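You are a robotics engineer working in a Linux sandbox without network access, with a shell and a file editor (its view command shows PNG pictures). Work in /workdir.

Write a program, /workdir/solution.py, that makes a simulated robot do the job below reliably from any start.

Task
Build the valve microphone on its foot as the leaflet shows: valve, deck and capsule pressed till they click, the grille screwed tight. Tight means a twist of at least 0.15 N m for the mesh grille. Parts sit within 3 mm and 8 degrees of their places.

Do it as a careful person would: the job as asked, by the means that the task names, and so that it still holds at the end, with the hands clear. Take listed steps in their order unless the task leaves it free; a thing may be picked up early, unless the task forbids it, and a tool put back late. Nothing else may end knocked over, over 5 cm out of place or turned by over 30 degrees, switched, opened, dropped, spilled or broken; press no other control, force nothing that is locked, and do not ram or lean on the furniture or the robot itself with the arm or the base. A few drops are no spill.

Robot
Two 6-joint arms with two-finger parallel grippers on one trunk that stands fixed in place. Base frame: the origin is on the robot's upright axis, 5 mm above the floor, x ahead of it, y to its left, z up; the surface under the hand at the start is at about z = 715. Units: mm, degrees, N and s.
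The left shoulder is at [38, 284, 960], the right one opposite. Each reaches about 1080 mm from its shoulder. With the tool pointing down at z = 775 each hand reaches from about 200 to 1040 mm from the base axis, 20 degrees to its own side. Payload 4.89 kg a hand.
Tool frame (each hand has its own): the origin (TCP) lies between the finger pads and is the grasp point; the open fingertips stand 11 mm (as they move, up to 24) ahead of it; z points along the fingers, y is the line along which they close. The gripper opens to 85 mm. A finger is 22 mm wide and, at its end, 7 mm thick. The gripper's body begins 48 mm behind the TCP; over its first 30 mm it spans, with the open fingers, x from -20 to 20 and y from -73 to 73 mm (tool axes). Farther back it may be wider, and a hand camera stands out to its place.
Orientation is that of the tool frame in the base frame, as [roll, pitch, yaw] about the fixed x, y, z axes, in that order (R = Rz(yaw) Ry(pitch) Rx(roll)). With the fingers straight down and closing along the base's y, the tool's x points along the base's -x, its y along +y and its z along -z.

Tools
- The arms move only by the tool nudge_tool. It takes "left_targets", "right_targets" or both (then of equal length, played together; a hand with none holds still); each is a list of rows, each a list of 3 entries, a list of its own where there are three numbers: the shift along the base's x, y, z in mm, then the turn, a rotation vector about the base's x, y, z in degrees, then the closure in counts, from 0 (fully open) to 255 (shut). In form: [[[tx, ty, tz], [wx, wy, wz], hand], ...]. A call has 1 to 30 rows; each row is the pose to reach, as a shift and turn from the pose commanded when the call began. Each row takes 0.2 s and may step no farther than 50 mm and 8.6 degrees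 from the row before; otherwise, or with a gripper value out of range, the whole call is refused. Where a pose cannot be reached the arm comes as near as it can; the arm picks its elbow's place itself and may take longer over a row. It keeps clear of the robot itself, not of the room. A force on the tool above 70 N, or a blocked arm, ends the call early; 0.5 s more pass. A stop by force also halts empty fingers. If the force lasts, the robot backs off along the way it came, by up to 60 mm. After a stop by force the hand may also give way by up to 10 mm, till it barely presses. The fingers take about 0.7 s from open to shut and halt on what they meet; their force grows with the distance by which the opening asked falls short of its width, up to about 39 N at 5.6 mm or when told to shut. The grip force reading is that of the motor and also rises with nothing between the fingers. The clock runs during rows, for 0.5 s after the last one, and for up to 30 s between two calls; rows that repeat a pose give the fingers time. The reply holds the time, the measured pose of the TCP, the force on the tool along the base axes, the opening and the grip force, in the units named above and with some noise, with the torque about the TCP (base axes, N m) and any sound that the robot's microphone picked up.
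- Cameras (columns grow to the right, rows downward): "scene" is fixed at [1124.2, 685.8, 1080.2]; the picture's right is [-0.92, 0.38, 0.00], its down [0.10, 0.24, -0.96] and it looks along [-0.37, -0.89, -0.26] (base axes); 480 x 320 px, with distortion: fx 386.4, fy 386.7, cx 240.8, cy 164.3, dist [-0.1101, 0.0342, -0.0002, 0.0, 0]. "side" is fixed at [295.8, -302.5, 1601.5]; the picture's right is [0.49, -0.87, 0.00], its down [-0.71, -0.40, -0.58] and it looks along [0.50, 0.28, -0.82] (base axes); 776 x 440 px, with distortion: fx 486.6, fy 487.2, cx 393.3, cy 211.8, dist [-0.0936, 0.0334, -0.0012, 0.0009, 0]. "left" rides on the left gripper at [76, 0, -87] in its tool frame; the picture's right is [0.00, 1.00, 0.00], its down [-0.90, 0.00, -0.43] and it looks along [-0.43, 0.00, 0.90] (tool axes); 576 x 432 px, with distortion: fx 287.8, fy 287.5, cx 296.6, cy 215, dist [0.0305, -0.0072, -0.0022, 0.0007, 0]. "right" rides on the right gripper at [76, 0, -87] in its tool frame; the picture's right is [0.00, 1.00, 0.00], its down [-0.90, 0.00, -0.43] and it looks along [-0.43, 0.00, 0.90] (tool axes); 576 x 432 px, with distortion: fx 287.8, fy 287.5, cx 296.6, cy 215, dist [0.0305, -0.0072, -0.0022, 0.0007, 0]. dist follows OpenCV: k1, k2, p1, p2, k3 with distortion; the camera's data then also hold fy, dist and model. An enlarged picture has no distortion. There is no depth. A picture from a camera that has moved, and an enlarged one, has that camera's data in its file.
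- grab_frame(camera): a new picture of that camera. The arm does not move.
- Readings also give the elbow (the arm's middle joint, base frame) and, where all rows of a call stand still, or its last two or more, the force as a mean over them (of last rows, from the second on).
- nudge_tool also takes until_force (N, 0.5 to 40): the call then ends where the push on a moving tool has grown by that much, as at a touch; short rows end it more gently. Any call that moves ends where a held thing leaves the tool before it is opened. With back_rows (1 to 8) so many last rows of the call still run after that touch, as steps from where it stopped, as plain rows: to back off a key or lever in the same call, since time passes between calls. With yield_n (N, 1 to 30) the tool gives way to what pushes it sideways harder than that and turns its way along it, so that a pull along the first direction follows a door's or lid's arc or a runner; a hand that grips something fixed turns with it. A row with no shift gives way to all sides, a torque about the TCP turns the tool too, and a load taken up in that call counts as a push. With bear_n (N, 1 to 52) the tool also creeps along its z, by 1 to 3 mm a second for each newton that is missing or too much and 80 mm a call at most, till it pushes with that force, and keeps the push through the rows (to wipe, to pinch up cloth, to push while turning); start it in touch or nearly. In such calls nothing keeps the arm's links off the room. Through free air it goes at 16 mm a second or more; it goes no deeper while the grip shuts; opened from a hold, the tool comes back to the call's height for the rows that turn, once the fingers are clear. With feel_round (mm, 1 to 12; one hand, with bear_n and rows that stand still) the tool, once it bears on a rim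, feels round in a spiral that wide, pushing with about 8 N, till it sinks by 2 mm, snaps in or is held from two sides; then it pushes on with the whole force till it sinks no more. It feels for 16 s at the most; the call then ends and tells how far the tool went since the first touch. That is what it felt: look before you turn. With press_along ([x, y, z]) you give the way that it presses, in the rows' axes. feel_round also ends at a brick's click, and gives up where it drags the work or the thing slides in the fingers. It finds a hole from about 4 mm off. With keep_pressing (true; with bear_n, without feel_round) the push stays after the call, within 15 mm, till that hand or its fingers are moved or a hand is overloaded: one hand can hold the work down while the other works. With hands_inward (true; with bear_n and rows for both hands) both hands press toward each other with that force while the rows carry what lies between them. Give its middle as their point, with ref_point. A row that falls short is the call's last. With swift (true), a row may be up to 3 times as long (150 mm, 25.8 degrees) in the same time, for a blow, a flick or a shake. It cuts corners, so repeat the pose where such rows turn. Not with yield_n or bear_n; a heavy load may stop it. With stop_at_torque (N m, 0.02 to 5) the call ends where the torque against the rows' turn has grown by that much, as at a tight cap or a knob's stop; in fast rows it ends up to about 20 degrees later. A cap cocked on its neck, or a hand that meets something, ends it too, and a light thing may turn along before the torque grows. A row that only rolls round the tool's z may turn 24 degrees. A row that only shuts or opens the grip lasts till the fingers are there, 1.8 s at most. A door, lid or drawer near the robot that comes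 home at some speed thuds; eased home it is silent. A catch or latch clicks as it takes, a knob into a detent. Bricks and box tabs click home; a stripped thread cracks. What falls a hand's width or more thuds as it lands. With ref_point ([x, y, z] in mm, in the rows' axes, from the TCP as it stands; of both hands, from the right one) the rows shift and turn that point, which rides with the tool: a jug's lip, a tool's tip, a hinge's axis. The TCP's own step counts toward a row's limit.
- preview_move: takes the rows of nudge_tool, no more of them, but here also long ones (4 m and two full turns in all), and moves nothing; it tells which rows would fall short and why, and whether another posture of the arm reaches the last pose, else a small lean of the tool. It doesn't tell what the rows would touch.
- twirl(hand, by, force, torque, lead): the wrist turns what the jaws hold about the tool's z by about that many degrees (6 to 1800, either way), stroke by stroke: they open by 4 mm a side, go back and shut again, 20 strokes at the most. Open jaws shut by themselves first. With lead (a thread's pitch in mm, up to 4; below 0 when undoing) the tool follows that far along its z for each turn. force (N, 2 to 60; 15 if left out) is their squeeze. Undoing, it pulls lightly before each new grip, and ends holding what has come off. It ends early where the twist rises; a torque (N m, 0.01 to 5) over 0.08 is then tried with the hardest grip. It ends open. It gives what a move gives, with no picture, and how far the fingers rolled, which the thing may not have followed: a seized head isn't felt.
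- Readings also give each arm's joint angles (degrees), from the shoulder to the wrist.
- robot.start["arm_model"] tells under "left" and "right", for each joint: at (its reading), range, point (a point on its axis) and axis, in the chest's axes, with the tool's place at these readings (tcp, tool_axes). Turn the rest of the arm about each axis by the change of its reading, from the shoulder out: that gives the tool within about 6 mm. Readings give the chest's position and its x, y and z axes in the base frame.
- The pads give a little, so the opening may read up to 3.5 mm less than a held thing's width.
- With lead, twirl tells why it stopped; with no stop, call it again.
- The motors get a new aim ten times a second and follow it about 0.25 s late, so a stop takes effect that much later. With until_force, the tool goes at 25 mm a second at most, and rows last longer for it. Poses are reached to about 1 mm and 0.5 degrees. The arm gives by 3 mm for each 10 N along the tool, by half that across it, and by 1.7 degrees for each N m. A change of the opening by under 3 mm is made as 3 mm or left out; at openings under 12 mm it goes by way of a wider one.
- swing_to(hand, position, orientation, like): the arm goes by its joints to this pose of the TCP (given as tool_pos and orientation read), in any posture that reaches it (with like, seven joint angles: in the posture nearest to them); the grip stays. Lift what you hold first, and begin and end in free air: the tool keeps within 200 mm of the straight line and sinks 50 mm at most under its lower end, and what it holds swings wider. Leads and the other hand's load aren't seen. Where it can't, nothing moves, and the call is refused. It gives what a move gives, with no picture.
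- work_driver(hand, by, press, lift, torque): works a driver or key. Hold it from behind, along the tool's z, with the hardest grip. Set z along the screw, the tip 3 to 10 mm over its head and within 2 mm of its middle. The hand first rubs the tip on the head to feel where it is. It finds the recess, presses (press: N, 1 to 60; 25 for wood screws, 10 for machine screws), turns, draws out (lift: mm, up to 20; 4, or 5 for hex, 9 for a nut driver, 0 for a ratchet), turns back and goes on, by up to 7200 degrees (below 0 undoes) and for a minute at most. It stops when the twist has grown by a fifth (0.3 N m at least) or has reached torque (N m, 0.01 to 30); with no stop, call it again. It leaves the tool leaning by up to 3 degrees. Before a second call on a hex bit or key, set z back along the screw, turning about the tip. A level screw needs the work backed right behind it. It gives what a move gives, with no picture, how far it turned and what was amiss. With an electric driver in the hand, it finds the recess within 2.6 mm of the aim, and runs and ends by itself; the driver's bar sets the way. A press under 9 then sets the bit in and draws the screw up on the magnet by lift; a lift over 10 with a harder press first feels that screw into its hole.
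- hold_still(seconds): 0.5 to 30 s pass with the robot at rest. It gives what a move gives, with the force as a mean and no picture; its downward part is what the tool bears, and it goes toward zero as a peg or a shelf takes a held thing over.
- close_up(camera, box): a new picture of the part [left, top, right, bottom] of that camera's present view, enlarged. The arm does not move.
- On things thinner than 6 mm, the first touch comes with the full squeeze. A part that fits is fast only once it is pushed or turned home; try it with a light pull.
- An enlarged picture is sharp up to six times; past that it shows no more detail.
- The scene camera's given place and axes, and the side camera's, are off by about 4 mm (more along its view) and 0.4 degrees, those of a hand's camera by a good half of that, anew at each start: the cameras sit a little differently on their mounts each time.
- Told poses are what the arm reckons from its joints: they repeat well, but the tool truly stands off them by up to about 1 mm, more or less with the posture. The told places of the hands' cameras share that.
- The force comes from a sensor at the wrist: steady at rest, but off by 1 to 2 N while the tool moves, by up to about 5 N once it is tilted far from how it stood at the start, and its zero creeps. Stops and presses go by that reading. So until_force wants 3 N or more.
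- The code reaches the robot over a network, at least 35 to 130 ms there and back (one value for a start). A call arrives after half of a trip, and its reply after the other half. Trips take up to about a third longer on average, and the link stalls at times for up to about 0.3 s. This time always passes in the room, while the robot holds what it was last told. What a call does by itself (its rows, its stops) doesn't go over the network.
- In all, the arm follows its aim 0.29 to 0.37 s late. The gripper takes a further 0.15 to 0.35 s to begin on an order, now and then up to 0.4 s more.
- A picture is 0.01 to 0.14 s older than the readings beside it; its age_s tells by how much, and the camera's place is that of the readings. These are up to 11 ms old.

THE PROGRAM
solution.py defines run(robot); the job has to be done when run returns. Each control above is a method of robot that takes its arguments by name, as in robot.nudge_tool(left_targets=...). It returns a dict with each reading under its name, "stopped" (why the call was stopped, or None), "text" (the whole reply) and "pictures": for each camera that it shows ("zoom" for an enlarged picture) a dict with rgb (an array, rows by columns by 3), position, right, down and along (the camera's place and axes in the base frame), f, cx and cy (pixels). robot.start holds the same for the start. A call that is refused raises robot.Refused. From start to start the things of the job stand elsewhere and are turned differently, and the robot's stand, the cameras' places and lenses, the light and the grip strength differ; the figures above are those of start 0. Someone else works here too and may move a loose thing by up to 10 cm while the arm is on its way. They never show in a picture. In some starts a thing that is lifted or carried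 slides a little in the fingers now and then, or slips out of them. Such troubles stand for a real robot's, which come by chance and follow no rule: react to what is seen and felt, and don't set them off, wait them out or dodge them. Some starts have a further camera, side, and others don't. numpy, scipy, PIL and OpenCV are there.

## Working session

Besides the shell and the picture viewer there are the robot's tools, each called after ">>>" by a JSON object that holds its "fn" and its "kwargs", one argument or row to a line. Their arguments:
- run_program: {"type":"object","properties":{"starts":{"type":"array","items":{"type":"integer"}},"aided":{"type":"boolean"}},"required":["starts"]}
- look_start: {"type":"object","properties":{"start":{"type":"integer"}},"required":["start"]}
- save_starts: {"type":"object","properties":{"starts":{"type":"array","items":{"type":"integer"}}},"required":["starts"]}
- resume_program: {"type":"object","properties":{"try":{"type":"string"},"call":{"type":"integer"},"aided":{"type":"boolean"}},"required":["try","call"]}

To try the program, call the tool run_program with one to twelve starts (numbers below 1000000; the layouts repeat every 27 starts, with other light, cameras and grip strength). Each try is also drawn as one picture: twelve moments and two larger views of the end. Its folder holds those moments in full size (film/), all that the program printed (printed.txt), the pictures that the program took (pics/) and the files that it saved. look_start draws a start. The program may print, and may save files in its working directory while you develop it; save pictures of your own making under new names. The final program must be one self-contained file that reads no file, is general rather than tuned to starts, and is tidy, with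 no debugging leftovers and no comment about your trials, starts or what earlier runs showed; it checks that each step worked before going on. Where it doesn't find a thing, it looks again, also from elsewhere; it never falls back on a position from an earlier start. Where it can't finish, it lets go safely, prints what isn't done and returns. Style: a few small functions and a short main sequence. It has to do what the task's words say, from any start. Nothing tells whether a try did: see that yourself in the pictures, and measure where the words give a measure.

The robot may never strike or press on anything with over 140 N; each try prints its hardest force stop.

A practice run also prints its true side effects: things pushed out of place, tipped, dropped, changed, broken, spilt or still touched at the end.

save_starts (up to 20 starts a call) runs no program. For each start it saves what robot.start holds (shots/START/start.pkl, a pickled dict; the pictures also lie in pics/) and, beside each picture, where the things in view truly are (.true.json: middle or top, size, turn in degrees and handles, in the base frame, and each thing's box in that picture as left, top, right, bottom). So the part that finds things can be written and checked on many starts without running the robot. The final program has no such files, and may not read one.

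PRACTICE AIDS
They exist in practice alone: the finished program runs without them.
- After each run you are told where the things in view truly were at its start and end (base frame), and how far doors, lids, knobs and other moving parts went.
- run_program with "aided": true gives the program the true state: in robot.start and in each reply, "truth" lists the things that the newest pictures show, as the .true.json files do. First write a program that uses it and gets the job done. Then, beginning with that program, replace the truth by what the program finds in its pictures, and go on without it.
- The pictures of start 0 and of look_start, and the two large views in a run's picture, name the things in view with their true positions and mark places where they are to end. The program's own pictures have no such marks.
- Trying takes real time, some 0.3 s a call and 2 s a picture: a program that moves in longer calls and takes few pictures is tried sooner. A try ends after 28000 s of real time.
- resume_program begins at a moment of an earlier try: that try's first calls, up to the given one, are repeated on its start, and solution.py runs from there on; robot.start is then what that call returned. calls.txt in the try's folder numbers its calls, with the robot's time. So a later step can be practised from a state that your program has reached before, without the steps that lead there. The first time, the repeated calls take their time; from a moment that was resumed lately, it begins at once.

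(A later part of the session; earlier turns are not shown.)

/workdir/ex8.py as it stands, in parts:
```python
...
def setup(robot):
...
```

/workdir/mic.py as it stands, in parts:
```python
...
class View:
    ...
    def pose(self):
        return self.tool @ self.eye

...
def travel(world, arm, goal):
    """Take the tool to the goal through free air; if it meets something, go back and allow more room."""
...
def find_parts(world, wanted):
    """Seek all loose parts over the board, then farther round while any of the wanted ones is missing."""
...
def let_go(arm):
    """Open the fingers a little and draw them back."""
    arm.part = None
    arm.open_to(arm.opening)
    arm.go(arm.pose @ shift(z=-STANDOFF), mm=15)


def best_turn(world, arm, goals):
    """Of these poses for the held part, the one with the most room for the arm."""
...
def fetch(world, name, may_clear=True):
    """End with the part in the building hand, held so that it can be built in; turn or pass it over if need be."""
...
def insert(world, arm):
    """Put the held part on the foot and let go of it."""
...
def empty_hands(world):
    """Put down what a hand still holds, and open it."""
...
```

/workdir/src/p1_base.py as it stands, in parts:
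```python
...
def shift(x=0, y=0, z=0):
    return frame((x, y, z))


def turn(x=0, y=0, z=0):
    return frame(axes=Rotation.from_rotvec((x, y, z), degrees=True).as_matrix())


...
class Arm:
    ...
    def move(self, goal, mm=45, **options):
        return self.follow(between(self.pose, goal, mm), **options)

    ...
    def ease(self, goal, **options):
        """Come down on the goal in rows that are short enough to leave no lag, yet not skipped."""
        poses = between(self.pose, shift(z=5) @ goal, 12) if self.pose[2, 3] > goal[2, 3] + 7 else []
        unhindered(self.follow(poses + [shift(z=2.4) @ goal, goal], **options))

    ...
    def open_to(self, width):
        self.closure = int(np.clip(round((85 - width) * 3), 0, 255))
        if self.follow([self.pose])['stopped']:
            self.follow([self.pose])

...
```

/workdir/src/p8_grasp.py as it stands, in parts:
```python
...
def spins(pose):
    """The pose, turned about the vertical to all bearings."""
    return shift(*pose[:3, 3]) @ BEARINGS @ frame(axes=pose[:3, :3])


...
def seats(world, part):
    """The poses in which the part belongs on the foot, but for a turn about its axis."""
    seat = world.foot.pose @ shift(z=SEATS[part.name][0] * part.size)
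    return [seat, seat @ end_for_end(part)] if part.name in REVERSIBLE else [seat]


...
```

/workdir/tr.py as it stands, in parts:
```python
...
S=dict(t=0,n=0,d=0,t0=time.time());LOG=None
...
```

```bash
cd /workdir && cat src/p1_base.py && cat solution.py && cat ex8.py && cat tr.py
```

```text
import collections
import contextlib
import copy
import functools
import itertools
import re

import cv2
import numpy as np
from numpy.linalg import inv, norm
from scipy import ndimage
from scipy.spatial import cKDTree
from scipy.spatial.distance import cdist
from scipy.spatial.transform import Rotation


class Trouble(Exception):
    """A step did not work."""


class NoWay(Trouble):
    """A move could not be planned."""


class Lost(Trouble):
    """A part is not where it was thought to be."""


# ---------------------------------------------------------------- poses (4 x 4, mm, degrees)

def frame(position=(0, 0, 0), axes=np.eye(3)):
    pose = np.eye(4)
    pose[:3, :3], pose[:3, 3] = axes, position
    return pose


def shift(x=0, y=0, z=0):
    return frame((x, y, z))


def turn(x=0, y=0, z=0):
    return frame(axes=Rotation.from_rotvec((x, y, z), degrees=True).as_matrix())


def step(six):
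    return shift(*six[:3]) @ turn(*six[3:6])


def apply(pose, points):
    return points @ np.swapaxes(pose[..., :3, :3], -1, -2) + pose[..., None, :3, 3]


def unit(v):
    return v / (norm(v, axis=-1, keepdims=True) + 1e-12)


def bearing(v):
    return np.degrees(np.arctan2(v[1], v[0]))


def difference(start, goal):
    """The shift and the rotation vector, in base axes, that lead from start to goal."""
    rotation = Rotation.from_matrix(goal[:3, :3] @ start[:3, :3].T)
    return goal[:3, 3] - start[:3, 3], rotation.as_rotvec(degrees=True)


def between(start, goal, mm=45, degrees=8):
    """Poses on the straight way to goal, without start."""
    move, rotation = difference(start, goal)
    n = int(np.ceil(max(norm(move) / mm, norm(rotation) / degrees, 1)))
    return [frame(start[:3, 3] + move * k, turn(*rotation * k)[:3, :3] @ start[:3, :3])
            for k in np.arange(1, n + 1) / n]


DOWN = turn(y=180)
UP = np.array([0, 0, 1.0])


# ---------------------------------------------------------------- the arms

SIDES = {'left': 1, 'right': -1}
UPPER_ARM, FOREARM, WRIST_STEP, WRIST_SIDE, HAND_LENGTH = 425, 392, 100, 134, 242
JOINT_RANGE = np.array([[-160, -85, 15, -55, 25, -166], [160, 105, 156, 260, 155, 166]])


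def arm_base(side):
    return np.array([60, 420 * side, 960.0])


def arm_plane(heading):
    zero = np.zeros_like(heading)
    return (np.stack([np.cos(heading), np.sin(heading), zero], -1),
            np.stack([-np.sin(heading), np.cos(heading), zero], -1))


def dot(a, b):
    return (a * b).sum(-1)


def joints_for(side, poses, leeway=0):
    """Joint angles that reach the tool poses, NaN where none do."""
    x, y, z, at = (poses[..., :3, k] for k in range(4))
    wrist = at - HAND_LENGTH * z - arm_base(side)
    with np.errstate(invalid='ignore'):
        heading = (np.arctan2(wrist[..., 1], wrist[..., 0])
                   + side * np.arcsin(WRIST_SIDE / norm(wrist[..., :2], axis=-1)))
        ahead, across = arm_plane(heading)
        link = unit(np.cross(z, across))
        out, up = dot(wrist - WRIST_STEP * link, ahead), (wrist - WRIST_STEP * link)[..., 2]
        elbow = np.arccos((out ** 2 + up ** 2 - UPPER_ARM ** 2 - FOREARM ** 2) / (2 * UPPER_ARM * FOREARM))
        lift = np.arctan2(out, up) - np.arctan2(FOREARM * np.sin(elbow), UPPER_ARM + FOREARM * np.cos(elbow))
        q = np.degrees(np.stack([
            -side * heading, lift, elbow, lift + elbow + np.arctan2(link[..., 2], dot(link, ahead)),
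            np.arccos(side * dot(z, across)), np.arctan2(-side * dot(y, link), -dot(x, link))], -1))
        within = ((q >= JOINT_RANGE[0] - leeway) & (q <= JOINT_RANGE[1] + leeway)).all(-1, keepdims=True)
    return np.where(within, q, np.nan)


def chain(side, joints):
    """The tool poses at these joint angles, and the two ends of each of the arm's links."""
    q = np.radians(np.moveaxis(joints, -1, 0))[..., None]
    ahead, across = arm_plane(-side * q[0, ..., 0])
    inward = -side * across
    base = arm_base(side) + 0 * ahead
    elbow = base + UPPER_ARM * (np.sin(q[1]) * ahead + np.cos(q[1]) * UP)
    end = elbow + FOREARM * (np.sin(q[1] + q[2]) * ahead + np.cos(q[1] + q[2]) * UP)
    link = np.cos(q[3] - q[1] - q[2]) * ahead + np.sin(q[3] - q[1] - q[2]) * UP
    wrist = end + WRIST_STEP * link + WRIST_SIDE * inward
    z = side * np.cos(q[4]) * across + np.sin(q[4]) * np.cross(across, link)
    x = -np.cos(q[5]) * link + side * np.sin(q[5]) * np.cross(z, link)
    poses = np.zeros(z.shape[:-1] + (4, 4))
    poses[..., :3, :] = np.stack([x, np.cross(z, x), z, wrist + HAND_LENGTH * z], -1)
    poses[..., 3, 3] = 1
    return poses, [(base + 138 * inward, elbow + 138 * inward), (elbow + 147 * inward, elbow + 27 * inward),
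                   (elbow + 7 * inward, end + 7 * inward), (end - 13 * inward, end + WRIST_SIDE * inward),
                   (wrist - 120 * link, wrist), (wrist - 20 * z, wrist + 110 * z)]


def fingertip(width):
    """How far the fingertips stand ahead of the TCP at this opening."""
    return np.sqrt(57.15 ** 2 - (width / 2 - 4.9) ** 2) - 32.04


def camera_pose(picture):
    axes = np.array([picture[k] for k in ('right', 'down', 'along')], float).T
    return frame(picture['position'], Rotation.from_matrix(axes).as_matrix())


def lens_matrix(picture):
    return np.array([[picture['f'], 0, picture['cx']], [0, picture['f'], picture['cy']], [0, 0, 1]])


def unhindered(reply):
    if reply['stopped']:
        raise Trouble(reply['stopped'])


class Arm:
    """An arm with its camera; part is what it holds, and held the pose of that in the tool frame."""

    def __init__(self, robot, name):
        self.robot, self.name, self.side = robot, name, SIDES[name]
        self.closure, self.opening, self.clicks_owed = 0, 85, 0
        self.part = self.held = None
        self.read(robot.start)
        self.lens = robot.start['pictures'][name]
        self.eye = self.told_eye = inv(self.pose) @ camera_pose(self.lens)

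    def call(self, tool, **arguments):
        try:
            return getattr(self.robot, tool)(**arguments)
        except self.robot.Refused as refusal:
            raise Trouble('%s was refused: %s' % (tool, refusal)) from None

    def read(self, reply):
        axes = Rotation.from_euler('xyz', reply[self.name + '_orientation'], degrees=True).as_matrix()
        self.stand(frame(reply[self.name + '_tool_pos'], axes))
        self.width = reply[self.name + '_width']
        self.force = np.array(reply[self.name + '_contact_force'])
        self.torque = np.array(reply[self.name + '_wrist_torque'])
        heard = ''.join(re.findall('heard:.*', reply['text']))
        self.clicks_owed += heard.count('pop') - heard.count('snap') - heard.count('click')
        if self.part and ('left the tool' in (reply['stopped'] or '') or self.width < 4):
            name, self.part = self.part.name, None
            raise Lost('the %s slipped out of the fingers' % name)
        return reply

    def stand(self, pose):
        self.pose = pose
        if self.part:
            self.part.pose = pose @ self.held

    @property
    def joints(self):
        return joints_for(self.side, self.pose, leeway=30)

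    @property
    def load(self):
        return apply(self.held, self.part.rim) if self.part else None

    def follow(self, poses, degrees=8.5, **options):
        """Go through the poses, up to the first stop; gives the last reply."""
        while True:
            poses = between(self.pose, poses[0], 49, degrees) + list(poses[1:])
            rows = [[*(v.tolist() for v in difference(self.pose, pose)), self.closure] for pose in poses[:30]]
            reply, poses = self.read(self.call('nudge_tool', **{self.name + '_targets': rows}, **options)), poses[30:]
            if reply['stopped'] or not poses:
                return reply

    def move(self, goal, mm=45, **options):
        return self.follow(between(self.pose, goal, mm), **options)

    def go(self, goal, mm=45, **options):
        """A straight move on which nothing should be met."""
        unhindered(self.move(goal, mm, **options))

    def ease(self, goal, **options):
        """Come down on the goal in rows that are short enough to leave no lag, yet not skipped."""
        poses = between(self.pose, shift(z=5) @ goal, 12) if self.pose[2, 3] > goal[2, 3] + 7 else []
        unhindered(self.follow(poses + [shift(z=2.4) @ goal, goal], **options))

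    def bear(self, poses, force, **options):
        """Go through the poses while pushing down with this force."""
        return self.follow(poses, bear_n=force, press_along=[0, 0, -1], **options)

    def open_to(self, width):
        self.closure = int(np.clip(round((85 - width) * 3), 0, 255))
        if self.follow([self.pose])['stopped']:
            self.follow([self.pose])

    def photograph(self, box):
        picture = self.call('close_up', camera=self.name, box=[int(v) for v in box])['pictures']['zoom']
        self.stand(camera_pose(picture) @ inv(self.told_eye))
        return View(picture['rgb'], lens_matrix(picture), self.pose, self.eye)

    def look(self, point=None, radius=None):
        """An undistorted picture of the whole view, or of so much round a point."""
        size = np.array(self.lens['rgb'].shape[1::-1])
        middle, half = size / 2, size / 2
        if point is not None:
            seen = lens_matrix(self.lens) @ apply(inv(self.pose @ self.eye), np.array([point]))[0]
            half = half * np.clip(2 * radius * self.lens['f'] / seen[2] / size[1], 1 / 6, 1)
            middle = np.clip(seen[:2] / seen[2], half, size - half)
        return self.photograph([*(middle - half), *(middle + half)])

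    def look_closely(self):
        """The view above the fingers at three times the size, put together from enlarged pictures."""
        whole, size = self.look(), np.array(self.lens['rgb'].shape[1::-1])
        enlarge, shape = np.diag([3.0, 3, 1]), (3 * whole.size[0], 2 * whole.size[1])
        rgb = cv2.warpAffine(whole.rgb, enlarge[:2], shape, borderMode=cv2.BORDER_REPLICATE)
        for corner in itertools.product((0, 0.32, 0.64), (0, 0.32)):
            tile = self.photograph([*(size * corner), *(size * np.add(corner, 0.36))])
            warp = (enlarge @ whole.matrix @ inv(tile.matrix))[:2]
            inside = cv2.warpAffine(np.ones(tile.size[::-1], 'u1'), warp, shape, flags=cv2.INTER_NEAREST) > 0
            patch = cv2.warpAffine(tile.rgb, warp, shape, borderMode=cv2.BORDER_REPLICATE)[inside]
            rgb[inside] = np.minimum(patch * (rgb[inside].mean(0) / patch.mean(0)), 255)
        return View(rgb, enlarge @ whole.matrix, self.pose, self.eye)
import sys;sys.path.insert(0,'/workdir')
from ex8 import *
def run(robot):
    w,arm,truth=setup(robot)
    for k,(off,tilt) in enumerate([((0,0),(0,0)),((0,1.5),(0,0)),((0,-1.5),(0,0)),((1.5,0),(0,0)),((-1.5,0),(0,0)),((0,0),(0,-5))]):
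      for var in (0,1):
        fetch(w,'foam');part=arm.part;seat0=seats(w,part)[0]
        seat=best_turn(w,arm,list(spins(seat0)));home=seat0[:3,3]+UP*part.height/2
        def st(): t=truth('foam');return '%s t%s'%((t['centre']-home).round(0),t['tilt'])
        tool=lambda a:shift(z=a)@seat@inv(arm.held)@shift(*off)@turn(*tilt)
        h=lambda:'h%.1f f%.1f'%((arm.pose-tool(0))[2,3],S['last'][arm.name+'_finger_force'])
        travel(w,arm,tool(60));arm.ease(tool(39));out=[st()]
        arm.part=None
        arm.move(tool(27.5),mm=2.5,until_force=4);out+=[h(),st()]
        if var:
            arm.open_to(2*part.radius-2);out+=[h(),st()];arm.move(tool(10),mm=2.5,until_force=4);out+=[h(),st()]
        let_go(arm);out.append(st());print(k,var,*out,flush=True)
        part.pose=seat
        if truth('foam')['tilt']>5: find_parts(w,['foam'])
import tr
from tr import *
def setup(robot):
    robot.start['pictures']=pickle.load(open('/workdir/shots/1/start.pkl','rb'))['pictures']
    robot=Proxy(robot);t=robot.start['time']
    f=min(glob.glob(f'/workdir/ck/{start_no()}_*.pkl'),key=lambda f:abs(float(f[:-4].split('_')[-1])-t))
    w,_=pickle.load(open(f,'rb'))
    for a in w.arms: a.robot=robot;a.read(robot.start)
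    def truth(name):
        for cam in ('scene',w.builder.name):
            T=robot.grab_frame(camera=cam)['truth'];T=T['things'] if isinstance(T,dict) else T
            for x in T:
                if short(x['name'])==name: return x
    return w,w.builder,truth
"development runner: traces mic.py, saves overlays and checkpoints"
import sys,time,traceback,os
os.environ['OPENBLAS_NUM_THREADS']='1'
from dev import *
cv2.setNumThreads(1)
S=dict(t=0,n=0,d=0,t0=time.time());LOG=None
def log(*a):
    global LOG
    LOG=LOG or open('log.txt','w');print('%4d %6.1f'%(S['n'],S['t']),' '*S['d'],*a,file=LOG,flush=True)
class Proxy:
    def __init__(s,r): s.r=r;s.start=r.start;s.Refused=r.Refused
    def __getattr__(s,k):
        f=getattr(s.r,k)
        def g(**a):
            S['n']+=1;r=f(**a);S['t']=r.get('time',S['t']);S['last']=r
            heard=re.findall('heard:.*',r['text']);opt={x:y for x,y in a.items() if x in('bear_n','until_force','feel_round','stop_at_torque')}
            if r['stopped'] or heard or 'bear_n' in a:
                h='left' if 'left_targets' in a else 'right'
                log('>',*heard,h[0],opt,r.get(h+'_tool_pos'),'F',r.get(h+'_contact_force'),'M',r.get(h+'_wrist_torque'),'w',r.get(h+'_width'),(r['stopped'] or '')[:(45 if 'changed by' in (r['stopped'] or '') else 170)])
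            return r
        return g
def brief(x):
    if isinstance(x,(Part,Arm)): return x.name
    if isinstance(x,str): return x
    if isinstance(x,Grip): return 'grip(tilt %d cost %.0f)'%(np.degrees(np.arccos(-x.pose[2,2]*.99999))*np.sign(-x.pose[2,0]+1e-9),x.cost)
    if isinstance(x,(float,bool,np.floating)): return '%.2f'%x
    return ''
def dump(w):
    if isinstance(w,World): pickle.dump(w,open('w%d.pkl'%S['n'],'wb'))
def trace(name):
    f=getattr(mic,name)
    def g(*a,**k):
        log(name,*filter(None,map(brief,a)));S['d']+=1
        if name=='set_down': dump(a[0])
        if os.path.exists('/workdir/STOP') and name==open('/workdir/STOP').read().strip(): raise RuntimeError('stop')
        try:
            r=f(*a,**k)
            if brief(r): log('=',brief(r))
            return r
        except Trouble as e:
            if not hasattr(e,'told'): e.told=1;log('!!',type(e).__name__,e);S['bad']=S.get('bad',0)+1;dump(a[0])
            raise
        finally: S['d']-=1
    setattr(mic,name,g)
_locate=mic.locate
def locate2(part,views,spread,axes=np.eye(3),hiders=(),width=None,**k):
    p0=part.pose;m0=part.middle;r=_locate(part,views,spread,axes,hiders,width,**k);who=sys._getframe(1).f_code.co_name
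    if who not in('likeliest','likely_feet'):
        for v in views[-2:]: show(v,[part],f'{who}_{part.name} {r:.2f}',hiders,width)
        log('fit#%d'%N[0],who,part.name,len(views),'%.2f'%r,(part.middle-m0)@axes,difference(p0,part.pose)[1]@axes,'sw %.2f'%part.swell)
    return r
mic.locate=locate2
_slide=mic.slide
def slide2(part,views,*a,**k):
    r=_slide(part,views,*a,**k)
    if part.name=='can' and 'check_seat' in [sys._getframe(i).f_code.co_name for i in (1,2)]: log('way',round(r.pose[2,2]),'ev %.0f'%r.evidence)
    return r
mic.slide=slide2
def checkpoint(world,tag):
    robot=world.arms[0].robot;r=robot.hold_still(seconds=.5);os.makedirs('/workdir/ck',exist_ok=True)
    pickle.dump((world,S['n']),open(f'/workdir/ck/{start_no()}_{r["time"]}.pkl','wb'))
    log('CHECKPOINT',tag,'MB',__import__('resource').getrusage(0).ru_maxrss//1024,'real %.0f'%(time.time()-S['t0']));S.setdefault('ck',[]).append(f"{tag[:4]}@{S['n']}")
def run(robot):
    for n in 'map_bench find_foot find_parts examine pick set_down show_underside lower insert check_seat press screw fetch let_go seek_foot empty_hands reseat_deck'.split():
        if hasattr(mic,n): trace(n)
    if robot.start['time']>1: robot.start['pictures']=pickle.load(open('/workdir/shots/1/start.pkl','rb'))['pictures']
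    robot=Proxy(robot);survey0,build0=mic.survey,mic.build_in
    def survey(world):
        if robot.start['time']<1: survey0(world);log(world.builder.name,world.size,{k:p.middle.round().tolist() for k,p in world.parts.items()});return
        t=robot.start['time'];f=min(glob.glob(f'/workdir/ck/{start_no()}_*.pkl'),key=lambda f:abs(float(f[:-4].split('_')[-1])-t))
        w,S['n']=pickle.load(open(f,'rb'));world.__dict__.update(w.__dict__)
        for a in world.arms: a.robot=robot;a.__dict__.setdefault('opening',85);a.__dict__.setdefault('clicks_owed',0);a.read(robot.start)
    def build_in(world,name):
        if name in world.foot.built: return
        if os.path.exists('/workdir/CK') and S.get('name')!=name: checkpoint(world,name)
        if S.get('name')!=name: S['bad']=0
        if S['bad']>3: raise RuntimeError('too many mishaps')
        S['name']=name
        log('=====',name);S['world']=world;return build0(world,name)
    mic.survey,mic.build_in=survey,build_in
    try: mic.run(robot)
    except Exception as e: log(traceback.format_exc());print('EXC',repr(e))
    w=S.get('world');print('built',w and len(w.foot.built),'t',S['t'],'real %.0f'%(time.time()-S['t0']),*S.get('ck',[])[-2:],'MB',__import__('resource').getrusage(0).ru_maxrss//1024)
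```

```bash
cd /workdir && cat src/p2_shapes.py src/p3_fit.py
```

```text
# ---------------------------------------------------------------- the parts' shapes

# Each part is a few turned bodies at nominal size, upright as it is built in: (place of the body's axis,
# whether it is opaque, profile). A profile lists (radius, height, 1 for a sharp edge).
AXIS, RODS, STUDS = (0, 0), ((15.2, 0), (-15.2, 0)), tuple(itertools.product((5.05, -5.05), (15.55, -15.55)))
BODIES = {
    'foot': [(AXIS, True, [(0, 0, 0), (57.9, 0, 1), (57.9, 10.85, 1), (14, 17, 0), (11.5, 17, 0), (11.5, 38, 0),
                        (24, 38, 1), (24, 44.06, 1), (20.18, 44.06, 1), (20.18, 49.33, 1), (12.59, 49.33, 1),
                        (12.59, 56.96, 1), (11.17, 56.96, 1), (11.17, 49.33, 1), (0, 49.33, 0)]),
             *[(rod, True, [(0, 49, 0), (2.11, 49, 0), (2.11, 133.02, 1), (1.29, 134.1, 1), (0, 134.1, 0)])
               for rod in RODS]],
    'can': [(AXIS, True, [(0, 0, 0), (9.6, 0, 1), (10.54, 1.1, 1), (10.54, 21.5, 1), (9.6, 22.6, 1), (6.91, 22.6, 1),
                       (0, 22.6, 0)])],
    'card': [(AXIS, True, [(0, 0, 0), (19.67, 0, 1), (19.67, 2.82, 1), (11.8, 2.82, 1), (11.8, 13.89, 1),
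                        (9.11, 13.89, 1), (9.11, 2.82, 1), (0, 2.82, 0)]),
             *[(rod, False, [(2.65, 2.82, 1)]) for rod in RODS],
             *[(stud, False, [(1.6, 3.85, 1)]) for stud in STUDS]],
    'valve': [(AXIS, True, [(0, 0, 0), (8, 0, 0), (8.93, 1.1, 1), (8.93, 12.1, 1), (5.44, 12.1, 0), (5.44, 35, 0),
                         (7.78, 35, 0), (7.78, 37.45, 1), (0, 37.45, 0)]),
              (AXIS, False, [(0, 13, 0), (8.9, 13, 0), (8.9, 37, 0), (7, 42, 0), (0, 44.8, 0)])],
    'deck': [(AXIS, True, [(0, 0, 0), (19.75, 0, 1), (19.75, 9.73, 1), (19.75, 17.65, 1), (5.18, 17.65, 1),
                        (5.18, 9.73, 1), (0, 9.73, 0)]),
             *[(rod, False, [(2.5, 0, 1)]) for rod in RODS]],
    'capsule': [(AXIS, True, [(0, 0, 0), (3.9, 0, 1), (4.95, 1.1, 1), (4.95, 7.4, 1), (14.95, 7.4, 1),
                           (14.95, 18.15, 1), (13.97, 19.3, 1), (11.34, 19.3, 1), (0, 19.3, 0)])],
    'ring': [(AXIS, True, [(20.6, 0, 1), (24.2, 0, 1), (24.2, 9.8, 1), (20.6, 9.8, 1), (20.6, 0, 0)])],
    'tube': [(AXIS, True, [(20.6, 0, 1), (24, 0, 1), (24, 83.5, 1), (20.6, 83.5, 1), (20.6, 0, 0)])],
    'grille': [(AXIS, True, [(20, 0, 1), (24.28, 0, 1), (24.28, 10.2, 1), (24.28, 39.7, 1), (21.95, 45.4, 1),
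                          (12, 49.6, 0), (0, 50, 0), (0, 42, 0), (20, 42, 0), (20, 0, 0)])],
    'foam': [(AXIS, True, [(24.8, 0, 1), (29.47, 0, 1), (29.47, 35.8, 1), (27, 43.8, 0), (18.9, 49.8, 0), (0, 52, 0),
                        (0, 36, 0), (24.8, 36, 0), (24.8, 0, 0)])],
    'holder': [(AXIS, True, [(6, 0, 0), (12, 0, 1), (12, 9.5, 1), (6, 9.5, 1), (6, 0, 0)])],
}

# The leaflet's steps: how high above the foot's sole each part sits, and how high it begins to be guided.
SEATS = {'can': (49.6, 57), 'card': (72.2, 134.1), 'valve': (75.5, 85.8), 'deck': (128.9, 134.1),
         'capsule': (140.3, 146.8), 'ring': (44.4, 146.8), 'tube': (54.3, 146.8), 'grille': (139, 147),
         'foam': (153, 189)}
CLICKING = ('valve', 'deck', 'capsule')
KEYED = ('card', 'deck')
REVERSIBLE = ('ring', 'tube')


class Lathe:
    """One turned body."""

    def __init__(self, place, opaque, profile, size, raised=0):
        self.x, self.y = np.multiply(place, size)
        self.opaque, self.profile = opaque, np.add(profile, (0, raised, 0)) * (size, size, 1)
        self.low = self.profile[:, 1].min() - 30
        corners = (self.profile[:, :2] - (0, self.low)) * 4
        section = np.zeros(corners.max(0)[::-1].astype(int) + 120, np.uint8)
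        cv2.fillPoly(section, [np.round(corners * 8).astype(np.int32)], 1, shift=3)
        self.field = (cv2.distanceTransform(1 - section, cv2.DIST_L2, 5)
                      - cv2.distanceTransform(section, cv2.DIST_L2, 5) + section) / 4
        self.circles = self.sweep([(r, z, a, 0, 0, 1) for r, z, sharp in self.profile if sharp
                                   for a in np.linspace(0, 2 * np.pi, int(np.clip(4 * r, 20, 80)), False)])

    def distance(self, points):
        """From the surface, below zero inside; the field holds it at four places to the millimetre."""
        z = (points[..., 2] - self.low) * 4 + 0.5
        r = np.sqrt((points[..., 0] - self.x) ** 2 + (points[..., 1] - self.y) ** 2) * 4 + 0.5
        row, column = np.clip(z, 0, self.field.shape[0] - 1), np.minimum(r, self.field.shape[1] - 1)
        return self.field[row.astype(int), column.astype(int)] + np.sqrt((z - row) ** 2 + (r - column) ** 2) / 4

    def sweep(self, rows):
        """Points and directions from rows of radius, height, angle and the rates at which these change."""
        r, z, a, dr, dz, around = np.reshape(rows, (-1, 6)).T
        cos, sin = np.cos(a), np.sin(a)
        return np.stack([np.transpose([self.x + r * cos, self.y + r * sin, z]),
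                         unit(np.transpose([dr * cos - around * sin, dr * sin + around * cos, dz]))], 1)

    def outline(self, eye):
        """Points and directions along the sharp edges, and along the contour as seen from eye."""
        rows = []
        distance, facing = np.hypot(eye[0] - self.x, eye[1] - self.y), np.arctan2(eye[1] - self.y, eye[0] - self.x)
        for (r, z, _), (dr, dz, _) in zip(self.profile.tolist(), np.diff(self.profile, axis=0).tolist()):
            if dz > 1.5 and abs(r + dr / dz * (eye[2] - z)) < distance:
                aside, n = np.arccos((r + dr / dz * (eye[2] - z)) / distance), min(int(dz / 1.5) + 1, 30)
                rows += [(r + (k + 0.5) / n * dr, z + (k + 0.5) / n * dz, facing + a, dr, dz, 0)
                         for a in (aside, -aside) for k in range(n)]
        return np.vstack([self.circles, self.sweep(rows)])


class Part:
    """A thing of the job: its shape, and its pose (under its middle, z along its axis) once that is known."""

    def __init__(self, name, size, pose=None, built=()):
        self.name, self.size, self.pose, self.swell = name, size, pose, 0
        self.built, self.spin_known, self.handled = built, False, False
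        self.bodies = [Lathe(*body, size) for body in BODIES[name]]
        self.bodies += [Lathe(*body, size, SEATS[other][0]) for other in built for body in BODIES[other]]
        corners = np.vstack([body.profile[:, :2] for body in self.bodies])
        self.radius, self.height = corners.max(0)
        self.reach = np.hypot(self.radius, self.height / 2)
        self.rim = np.array([(r * np.cos(a), r * np.sin(a), z) for r, z in self.bodies[0].profile[:, :2] if r
                             for a in np.arange(16) * np.pi / 8])

    @property
    def middle(self):
        return self.pose[:3, 3] + self.pose[:3, 2] * self.height / 2

    def distance(self, points):
        local = apply(inv(self.pose), points)
        return np.min([body.distance(local) for body in self.bodies], 0)

    def hides(self, points, eye):
        """Which points the part hides from eye; both are given in its own frame."""
        way = unit(eye - points)
        nearest = dot(UP * self.height / 2 - points, way)
        depth = np.linspace(np.maximum(nearest - self.reach, 0.7), np.maximum(nearest + self.reach, 0.7),
                            int(self.reach) + 10)
        ray = points + depth[..., None] * way
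        return np.any([(body.distance(ray) < -0.2).any(0) for body in self.bodies if body.opaque], 0)

    def edges(self, eye, most):
        """At most so many points on the edges that show from eye, all in the part's own frame.

        Holes and studs count only once it is known how the part is turned about its axis.
        """
        edges = np.vstack([body.outline(eye) for body in self.bodies if body.opaque or not body.x or self.spin_known])
        edges = edges[::len(edges) // most + 1]
        return edges[~self.hides(edges[:, 0], eye)]


def pad_edges(side):
    """Edges of a fully open finger's pad that its camera sees, in the tool frame."""
    lines = np.array([[(-10.69, 42.5, 6), (-10.69, 42.5, -22)], [(-6, 42.5, 11), (6, 42.5, 11)],
                      [(9.7, 44, 9.72), (9.7, 49, 9.72)], [(10.69, 49.42, 6), (10.69, 49.42, -24)],
                      [(10.69, 44.38, 6), (10.69, 44.38, -24)], [(10.69, 44.5, -25.89), (10.69, 49, -25.89)]])
    return np.array([(a + k * (b - a), unit(b - a)) for a, b in lines * (1, side, 1) for k in np.linspace(0, 1, 14)])


@functools.lru_cache(maxsize=None)
def hand_balls(width):
    """The hand at this opening as balls (x, y, z, radius) in the tool frame."""
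    half, tip = width / 2, fingertip(width)
    knuckle = 54 + width / 8
    bars = [(7.5, (half + 3.5, tip - 3.5), (half + 3.5, tip - 34), 3.5),
            (5.5, (half + 6, tip - 11), (half + 6, tip - 36), 5.7),
            (8, (half + 10, tip - 42), (half + 10, tip - 42), 7.5),
            (14, (half + 7, tip - 46), (13, -72), 6.5),
            (5, (half + 16, tip - 45), (knuckle, -52), 10.5),
            (5, (knuckle, -52), (knuckle - 5, -78), 11),
            (5, (knuckle - 5, -78), (30, -80), 11),
            (14, (3, -55), (14, -55), 7)]
    balls = [(x, side * y, z, r) for wide, a, b, r in bars for side in (1, -1)
             for x in np.linspace(-wide, wide, int(2 * wide / r / 1.3) + 2)
             for y, z in np.linspace(a, b, int(norm(np.subtract(a, b)) / r / 1.1) + 1)]
    body = [(0, 0, -80, 26), (0, 0, -103, 40), (0, 0, -130, 44), (45, 0, -118, 12), (60, 0, -110, 12)]
    camera = [(x, y, z, 14) for x, z in ((73, -100), (86, -94)) for y in (-4, 4)]
    return np.array(balls + body + camera)


# ---------------------------------------------------------------- fitting shapes to pictures

def toned(picture):
    return cv2.GaussianBlur(np.sqrt(picture.astype('f4') + 8), (0, 0), 1.0)


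class View:
    """An undistorted picture of a hand's camera."""

    def __init__(self, rgb, matrix, tool, eye):
        self.rgb, self.matrix, self.tool, self.eye = rgb, matrix, tool, eye
        self.f, self.centre, self.size = matrix[0, 0], matrix[:2, 2], np.array(rgb.shape[1::-1])

    @property
    def pose(self):
        return self.tool @ self.eye

    def pixels(self, seen):
        return self.centre + self.f * seen[..., :2] / seen[..., 2:]

    def shows(self, pixels, margin=3):
        return ((pixels > margin) & (pixels < self.size - 1 - margin)).all(-1)

    def trace(self, relative, edges):
        """Pixels and normals of the edges of a model with this pose relative to the camera."""
        pixels = self.pixels(apply(relative, edges[:, 0]))
        along = unit(self.pixels(apply(relative, edges[:, 0] + 0.1 * edges[:, 1])) - pixels)
        return pixels, along[:, ::-1] * (1, -1)

    def grain(self, blur):
        """How strong the edges are and which way they run, as a vector of twice their angle."""
        twice, power = 0, 1.2 ** 2
        for tone in map(toned, cv2.split(self.rgb)):
            slope = (cv2.Sobel(tone, -1, 1, 0) + 1j * cv2.Sobel(tone, -1, 0, 1)) ** 2
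            twice += slope
            power += abs(slope)
        return cv2.GaussianBlur(np.dstack([twice.real / power, twice.imag / power]), (0, 0), blur)

    def sketch(self):
        """The grain in hundredths, blurred so that an edge counts from a millimetre or two away."""
        return np.round(100 * self.grain(max(1.3, self.f / 400))).astype(np.int8)

    def match(self, pose, edges, moves):
        """How well edges with this pose lie on those of the picture, after each of the moves."""
        relative = inv(self.pose) @ pose
        nu, nv = self.trace(relative, edges)[1].T
        seen = apply(relative, edges[:, 0]).astype('f4') + (moves @ self.pose[:3, :3]).astype('f4')[:, None]
        pixels = np.float32(self.f) / np.maximum(seen[..., 2:], 1) * seen[..., :2] + self.centre.astype('f4')
        grain = cv2.remap(self.sketch, pixels, None, cv2.INTER_NEAREST).astype('f4')
        return grain.reshape(len(moves), -1) @ np.c_[nu * nu - nv * nv, 2 * nu * nv].astype('f4').ravel() / 100

    def best_shift(self, pixels, normals, reach):
        """The shift of at most reach pixels that lays a traced outline best on the picture's edges."""
        reach, shown = int(reach), self.shows(pixels)
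        (u, v), (nu, nv) = np.round(pixels[shown]).astype(int).T, normals[shown].T
        stencil = np.zeros((*self.rgb.shape[:2], 2), 'f4')
        np.add.at(stencil, (v, u), np.c_[nu * nu - nv * nv, 2 * nu * nv])
        grain = cv2.copyMakeBorder(self.grain(2), reach, reach, reach, reach, cv2.BORDER_CONSTANT)
        return np.array(cv2.minMaxLoc(cv2.matchTemplate(grain, stencil, cv2.TM_CCORR))[3]) - reach

    def snap(self, pixels, normals, reach):
        """For each point, the distance along its normal to the likeliest edge, and that edge's strength."""
        t = np.arange(-int(2.5 * reach) - 3, int(2.5 * reach) + 4.0)
        lines = pixels[:, None] + normals[:, None] * t[:, None]
        (left, top), (right, bottom) = np.clip([lines.min((0, 1)) - 8, lines.max((0, 1))], 0, self.size - 9).astype(int)
        patch, lines = toned(self.rgb[top:bottom + 9, left:right + 9]), lines - (left, top)
        tone = sum(cv2.remap(patch, (lines + k * normals[:, None, ::-1] * (1, -1)).astype('f4'), None,
                             cv2.INTER_LINEAR, borderMode=cv2.BORDER_REPLICATE) for k in (-1.5, 0, 1.5))
        slope = norm(tone[:, 2:] - tone[:, :-2], axis=2) / 6
        before, peak, after, t = slope[:, :-2], slope[:, 1:-1], slope[:, 2:], t[2:-2]
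        strength = (peak >= before) * (peak > after) * peak ** 2 / (peak ** 2 + 0.25 ** 2)
        best = np.arange(len(pixels)), (strength * np.exp(-0.5 * (t / reach) ** 2)).argmax(1)
        exact = 0.5 * (before - after)[best] / np.minimum((before - 2 * peak + after)[best], -1e-6)
        return t[best[1]] + np.clip(exact, -1, 1), strength[best] * self.shows(pixels)


def solve(errors, x, weights, spread, tolerance):
    """A few robust Gauss-Newton steps that make errors(x) small; spread is what x may plausibly be."""
    for _ in range(3):
        error = errors(x)
        slopes = np.array([(errors(x + d) - error) / 1e-3 for d in np.eye(len(x)) * 1e-3])
        weighted = slopes * weights / (1 + (error / tolerance) ** 2)
        x = x - np.linalg.solve(weighted @ slopes.T + np.diag(spread ** -2.0), weighted @ error + x / spread ** 2)
    return x


def align(sights, place, spread, slack=0, reaches=(0.8, 0.5, 0.3, 0.2)):
    """Find the parameters x that lay the models' edges on those of the pictures.

    sights lists (view, edges) and place(x) each model's pose relative to that camera. The models may
    be up to slack mm off at first. Gives x, and for each sight the share of its edges that are found.
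    """
    spread = np.array(spread, float)
    x = np.zeros(len(spread))
    for reach in ([slack] if slack else []) + list(reaches):
        marks, weights, found = [], [], []
        for (view, edges), relative in zip(sights, place(x)):
            pixels, normals = view.trace(relative, edges)
            per_mm = view.f / np.median(apply(relative, edges[:, 0])[:, 2])
            if reach is slack:
                offset, strength = normals @ view.best_shift(pixels, normals, slack * per_mm), view.shows(pixels)
            else:
                offset, strength = view.snap(pixels, normals, max(reach * per_mm, 1.3))
            marks.append((pixels + normals * offset[:, None], normals))
            weights.append(strength * min(1, 100 / len(edges)) * (0.1 if reach is slack else 3))
            found.append((strength * (abs(offset) < max(0.25 * per_mm, 1.2))).sum() / max(view.shows(pixels).sum(), 1))

        def errors(x):
            return np.concatenate([dot(view.pixels(apply(relative, edges[:, 0])) - mark, normals) for
                                   (view, edges), relative, (mark, normals) in zip(sights, place(x), marks)])
        x = solve(errors, x, np.concatenate(weights), spread, 50 if reach is slack else 0.6 + 2 * reach)
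    return x, np.array(found)


def grown(percent):
    return np.diag([1 + percent / 100] * 3 + [1])


def behind(eye, points, centres, radii):
    """Which points the balls hide from eye."""
    along = unit(points - eye) @ (centres - eye).T
    nearest = np.clip(along, 0, norm(points - eye, axis=1)[:, None])
    return (dot(centres - eye, centres - eye) - 2 * nearest * along + nearest ** 2 < radii ** 2).any(1)


def visible_edges(part, view, hiders=(), width=None, most=999):
    """The part's edges that neither the hiders nor the view's own fingers, at this opening, hide."""
    eye = view.pose[:3, 3]
    edges = part.edges(apply(inv(part.pose), eye[None])[0], most)
    points = apply(part.pose, edges[:, 0])
    shown = view.shows(view.pixels(apply(inv(view.pose), points)), -20)
    for other in hiders:
        if other.name != part.name and behind(eye, part.middle[None], other.middle[None], other.reach + part.reach):
            shown &= ~other.hides(apply(inv(other.pose), points), apply(inv(other.pose), eye[None])[0])
    if width is not None:
        balls = hand_balls(round(width))[:-9]
        shown &= ~behind(eye, points, apply(view.tool, balls[:, :3]), balls[:, 3])
    return edges[shown]


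def locate(part, views, spread, axes=np.eye(3), hiders=(), width=None, **search):
    """Correct the part's pose from the views; spread tells how far it may shift along and turn about the axes.

    Gives the share of its edges that the pictures bear out.
    """
    pivot, start = frame(part.middle, axes), part.pose
    sights = [(view, visible_edges(part, view, hiders, width)) for view in views]
    sights = [sight for sight in sights if len(sight[1]) > 10]
    if not sights:
        return 0
    cameras, rest = np.array([inv(view.pose) @ pivot for view, _ in sights]), inv(pivot) @ start
    x, found = align(sights, lambda x: cameras @ (step(x) @ grown(part.swell + x[6]) @ rest), spread, **search)
    part.pose, part.swell = pivot @ step(x) @ rest, part.swell + x[6]
    return found.mean()


def calibrate_by_pads(arm):
    """Find how the hand's camera truly sits, from the open fingers' pads."""
    arm.open_to(85)
    arm.pad_sights = [(arm.look(apply(arm.pose, np.array([[0, 46 * side, -8]]))[0], 27), pad_edges(side))
                      for side in (1, -1)]
    fits = []
    for eye in (arm.told_eye @ shift(z=depth) for depth in range(-9, 10, 3)):
        x, found = align(arm.pad_sights, lambda x: [inv(eye @ step(x))] * 2, [2, 2, 2, 0.25, 0.25, 0.25], 8)
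        fits.append((found.mean(), eye @ step(x)))
    arm.eye = max(fits, key=lambda fit: fit[0])[1]


def calibrate_on_foot(arm, foot, views):
    """Fit the camera's mount, the foot's pose and the parts' size to views from several sides."""
    sights = [(view, visible_edges(foot, view, width=85)) for view in views] + arm.pad_sights
    tools = np.array([inv(view.tool) @ foot.pose for view in views])

    def place(x):
        eye = inv(arm.eye @ step(x[:6]))
        return [*(eye @ tools @ step(x[6:12]) @ grown(x[12])), eye, eye]
    x, found = align(sights, place, [1, 1, 1, 0.3, 0.3, 0.3, 3, 3, 3, 0.1, 0.1, 3, 2], reaches=(1.5, 1, 0.6, 0.4, 0.3, 0.3))
    arm.eye = arm.eye @ step(x[:6])
    for view in views:
        view.eye = arm.eye
    return Part('foot', foot.size * (1 + x[12] / 100), foot.pose @ step(x[6:12])), found.mean()
```

```bash
cd /workdir && cat > solution.py <<'EOF'
import sys;sys.path.insert(0,'/workdir')
from ex8 import *
def run(robot):
    w,arm,truth=setup(robot)
    for k,(off,tilt) in enumerate([((0,0),(0,0)),((0,1.5),(0,0)),((0,-1.5),(0,0)),((1.5,0),(0,0)),((-1.5,0),(0,0))]):
      for var in (1,2):
        for a in range(3):
            try: fetch(w,'foam');break
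            except Trouble as e: print('!',e);empty_hands(w);find_parts(w,['foam'])
        part=arm.part;seat0=seats(w,part)[0]
        seat=best_turn(w,arm,list(spins(seat0)));home=seat0[:3,3]+UP*part.height/2
        def st(): t=truth('foam');return '%s t%s'%((t['centre']-home).round(0),t['tilt'])
        tool=lambda a:shift(z=a)@seat@inv(arm.held)@shift(*off)@turn(*tilt)
        h=lambda:'h%.1f f%.1f w%.1f'%((arm.pose-tool(0))[2,3],S['last'][arm.name+'_finger_force'],arm.width-2*part.radius)
        travel(w,arm,tool(60));arm.ease(tool(39));out=['tilt %.0f'%np.degrees(np.arccos(-arm.pose[2,2])),st()]
        arm.part=None
        arm.move(tool(27.5),mm=2.5,until_force=4);out+=[h(),st()]
        if var:
            arm.open_to(2*part.radius+(-2 if var==1 else 1));out+=[h(),st()];arm.move(tool(10),mm=2.5,until_force=4);out+=[h(),st()]
        let_go(arm);out.append(st());print(k,var,*out,flush=True)
        part.pose=seat
        if truth('foam')['tilt']>5: find_parts(w,['foam'])
EOF
cat src/p8_grasp.py
```

```text
# ---------------------------------------------------------------- choosing grasps

# For each part: the radius that the pads hold, how near they may come to the end that lies away
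# from the hand, whether that end is the part's top, and how little such a hold is liked.
HOLDS = {'can': [(10.54, 9.5, False, 0), (10.54, 14.8, False, 1), (10.54, 6, True, 1)],
         'card': [(11.8, 4.2, False, 0), (11.8, 8.5, False, 15), (19.67, 7, True, 1)],
         'valve': [(8.93, 18, False, 0), (8.93, 18, True, 1)],
         'deck': [(19.75, 2.5, False, 0), (19.75, 8, False, 10), (19.75, 13, False, 25), (19.75, 2.5, True, 1)],
         'capsule': [(14.95, 8.6, False, 0), (14.95, 13, False, 15), (14.95, 2, True, 1)],
         'ring': [(24.2, 1.4, False, 0), (24.2, 1.4, True, 0), (24.2, 5, False, 20), (24.2, 5, True, 20)],
         'tube': [(24, 50, False, 0), (24, 50, True, 0)],
         'grille': [(24.28, 14, False, 0), (24.28, 22, True, 1)],
         'foam': [(29.47, 18, False, 0), (29.47, 24, True, 1)]}

# How the pads may lie on a part: the tool's tilt against the part's axis, where that axis crosses the
# pads (off their middle, and in from their end), and how little such a grip is liked.
TILTS = [(0, 0, 3.5, 0)] + [(sign * tilt, sign * aside, depth, cost) for tilt, aside, depth, cost in (
    (8, 2, 3.5, 1.5), (15, 3.75, 3.5, 3), (22, 5.5, 3.5, 4.5), (30, 7.5, 3.5, 6), (36, 7.5, 3.5, 7.5), (42, 7.5, 3.5, 9),
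    (45, 0, 3.5, 13), (52, 7.5, 3.5, 15), (60, 0, 3.5, 20), (75, 0, 4, 25), (90, 0, 7, 30), (90, 0, 3, 35))
    for sign in (1, -1)]
BEARINGS = np.array([turn(z=angle) for angle in np.arange(0, 360, 7.5)])
HALF_TURN = len(BEARINGS) // 2
NEVER, OPENING, STANDOFF = 1000, 11, 50

Grip = collections.namedtuple('Grip', 'pose width cost kind')


def pads_at(low, width, tilt, aside, depth):
    """The tool's pose in a part's frame, with the pads' lowest point at height low."""
    height = low + 3.5 + (7.5 - abs(aside)) * abs(np.sin(np.radians(tilt)))
    return shift(z=height) @ DOWN @ turn(y=-tilt) @ shift(-aside, 0, depth - fingertip(width))


def end_for_end(part):
    return shift(z=part.height) @ turn(y=180)


def grips(part):
    """The ways to hold the part, each at bearing zero, the best first; the last of them are by its two ends."""
    options = []
    for (radius, low, top, extra), (*tilt, cost) in itertools.product(HOLDS[part.name], TILTS):
        width = 2 * radius * part.size
        pose = (end_for_end(part) if top else turn()) @ pads_at(low * part.size, width, *tilt)
        options.append(Grip(pose, width, cost + extra, (part.name, len(options))))
    for way in (90, -90) if part.height + OPENING < 85 else ():
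        pose = shift(z=part.height / 2) @ turn(x=way) @ shift(z=0.65 * part.radius - fingertip(part.height))
        options.append(Grip(pose, part.height, 50, (part.name, len(options))))
    return sorted(options, key=lambda grip: grip.cost)


def awkwardness(world, arm, poses, width, rise, ignore=(), back=STANDOFF):
    """How tight it is to grip or let go at these tool poses, and to carry straight up from there; NEVER if too tight."""
    backs = [poses @ shift(z=-z) for z in np.linspace(0, back, 4)]
    rises = [shift(z=z) @ poses for z in np.linspace(0, rise, int(rise / 25) + 2)]
    joints = joints_for(arm.side, np.array(backs + rises))
    room = np.where(np.isnan(joints).any((0, 2)), 0, 20.0)
    for k, q in enumerate(joints):
        alive, opened = room > 1.5, k < len(backs) and width > 0
        if alive.any():
            room[alive] = np.minimum(room[alive], world.clearance(arm, q[alive], width + OPENING * opened, ignore))
    spare = np.nan_to_num(np.minimum(joints - JOINT_RANGE[0], JOINT_RANGE[1] - joints).min((0, 2)))
    lean = 1 + poses[:, 2, 2]
    failed = sum(norm((poses - pose) * (60, 60, 60, 1), axis=(1, 2)) < 40 for pose in world.mishaps)
    return np.where(room > 1.5, 40 / np.maximum(room, 1.5) + 30 / (3 + spare) + 30 * lean ** 2 + 20 * failed, NEVER)


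def spins(pose):
    """The pose, turned about the vertical to all bearings."""
    return shift(*pose[:3, 3]) @ BEARINGS @ frame(axes=pose[:3, :3])


def on_foot(world, pose):
    return norm((pose - world.foot.pose)[:2, 3]) < world.foot.radius


def headroom(world, part, pose):
    """How far the part has to rise from this pose to be free."""
    lowest = apply(pose, part.rim)[:, 2].min()
    return max(45, on_foot(world, pose) * (world.foot.pose[2, 3] + world.foot.height + 20 - lowest))


def plan_grasp(world, arm, part, goals):
    """The best grip with which the arm can take the part to one of these poses, however turned; else None."""
    chosen, outlooks = Grip(None, 0, NEVER, None), [outlook(world, part, spins(goal)) for goal in goals]
    for grip in grips(part):
        if grip.cost + 4 + np.min(outlooks) > chosen.cost:
            break
        taking = grip.cost + 3 * world.uses[grip.kind] ** 2 + awkwardness(
            world, arm, part.pose @ BEARINGS @ grip.pose, grip.width, headroom(world, part, part.pose), [part.name])
        for goal, later in zip(goals, outlooks):
            if taking.min() + later.min() + 2 > chosen.cost or (on_foot(world, goal) and abs(grip.pose[2, 2]) < 0.6):
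                continue
            giving = later + awkwardness(world, arm, spins(goal) @ grip.pose, grip.width, headroom(world, part, goal),
                                         [part.name])
            keyed = part.spin_known and on_foot(world, goal)
            costs = taking + (np.minimum(giving, np.roll(giving, HALF_TURN)) if keyed else giving.min())
            if costs.min() < chosen.cost:
                chosen = grip._replace(pose=BEARINGS[costs.argmin()] @ grip.pose, cost=costs.min())
    return chosen if chosen.cost < NEVER else None


def outlook(world, part, poses):
    """How awkward it would be to take the part up again from these poses, by its top, and to set it upright."""
    if abs(poses[0, 2, 2]) > 0.3:
        return np.zeros(len(poses))
    radius, low, *_ = np.multiply(HOLDS[part.name][0], part.size)
    poses = np.array([shift(*pose[:3, 3]) @ turn(z=bearing(pose[:3, 2])) @ turn(y=90) for pose in poses])
    ends = [turn(), end_for_end(part)][:1 + (part.name in REVERSIBLE)]
    return np.min([awkwardness(world, world.builder, poses @ end @ turn(z=spin) @ pads_at(low, 2 * radius, tilt, 0, 3.5),
                               2 * radius, 45, [part.name, *SIDES])
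                   for end in ends for spin in (0, 180) for tilt in (45, -45)], 0).clip(0, 100)


def seats(world, part):
    """The poses in which the part belongs on the foot, but for a turn about its axis."""
    seat = world.foot.pose @ shift(z=SEATS[part.name][0] * part.size)
    return [seat, seat @ end_for_end(part)] if part.name in REVERSIBLE else [seat]


def free_spots(world, arm, part):
    """A few places on the bench where this arm can put the part down and the building arm has room."""
    spots = world.foot.pose[:3, 3] + grid(400, 20)
    spots = spots[[cv2.pointPolygonTest(world.ground, spot[:2].tolist(), False) > 0 for spot in spots]]
    spots[:, 2] = world.level(spots)
    spots = spots[(world.level(spots[:, None] + grid(1, 2) * (part.reach + 6)) == spots[:, 2:]).all(1)]
    room = np.min([norm((spots - other.middle)[:, :2], axis=1) - other.reach for other in world.others(part)], 0)
    merit = np.minimum(room - part.radius, 90)
    above = np.array([shift(*spot + UP * 60) @ BEARINGS[::12] @ DOWN for spot in spots])
    for worker in {arm, world.builder}:
        joints = joints_for(worker.side, above)
        merit += np.clip(world.clearance(worker, joints, ignore=[*SIDES, *BODIES]).max(1), -20, 30)
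        merit -= 0.1 * np.maximum(norm(spots - arm_base(worker.side), axis=1) - 750, 0)
    chosen = []
    for spot in spots[np.argsort(-merit)]:
        if all(norm(spot - other) > 70 for other in chosen):
            chosen.append(spot)
    return chosen[:3]


def rests(part):
    """The tilts at which the part may be put down: upright, or on its side; from there a card falls upright."""
    side = 65 if part.name == 'card' else 90
    return (0,), (side, -side)


def stands(world, arm, part, tilts):
    """Poses at free spots in which the part rests with its axis tilted by so much."""
    poses = [turn(y=tilt) @ shift(z=-part.height / 2) for tilt in tilts]
    return [shift(*spot - UP * apply(pose, part.rim)[:, 2].min()) @ pose
            for spot in free_spots(world, arm, part) for pose in poses]
```

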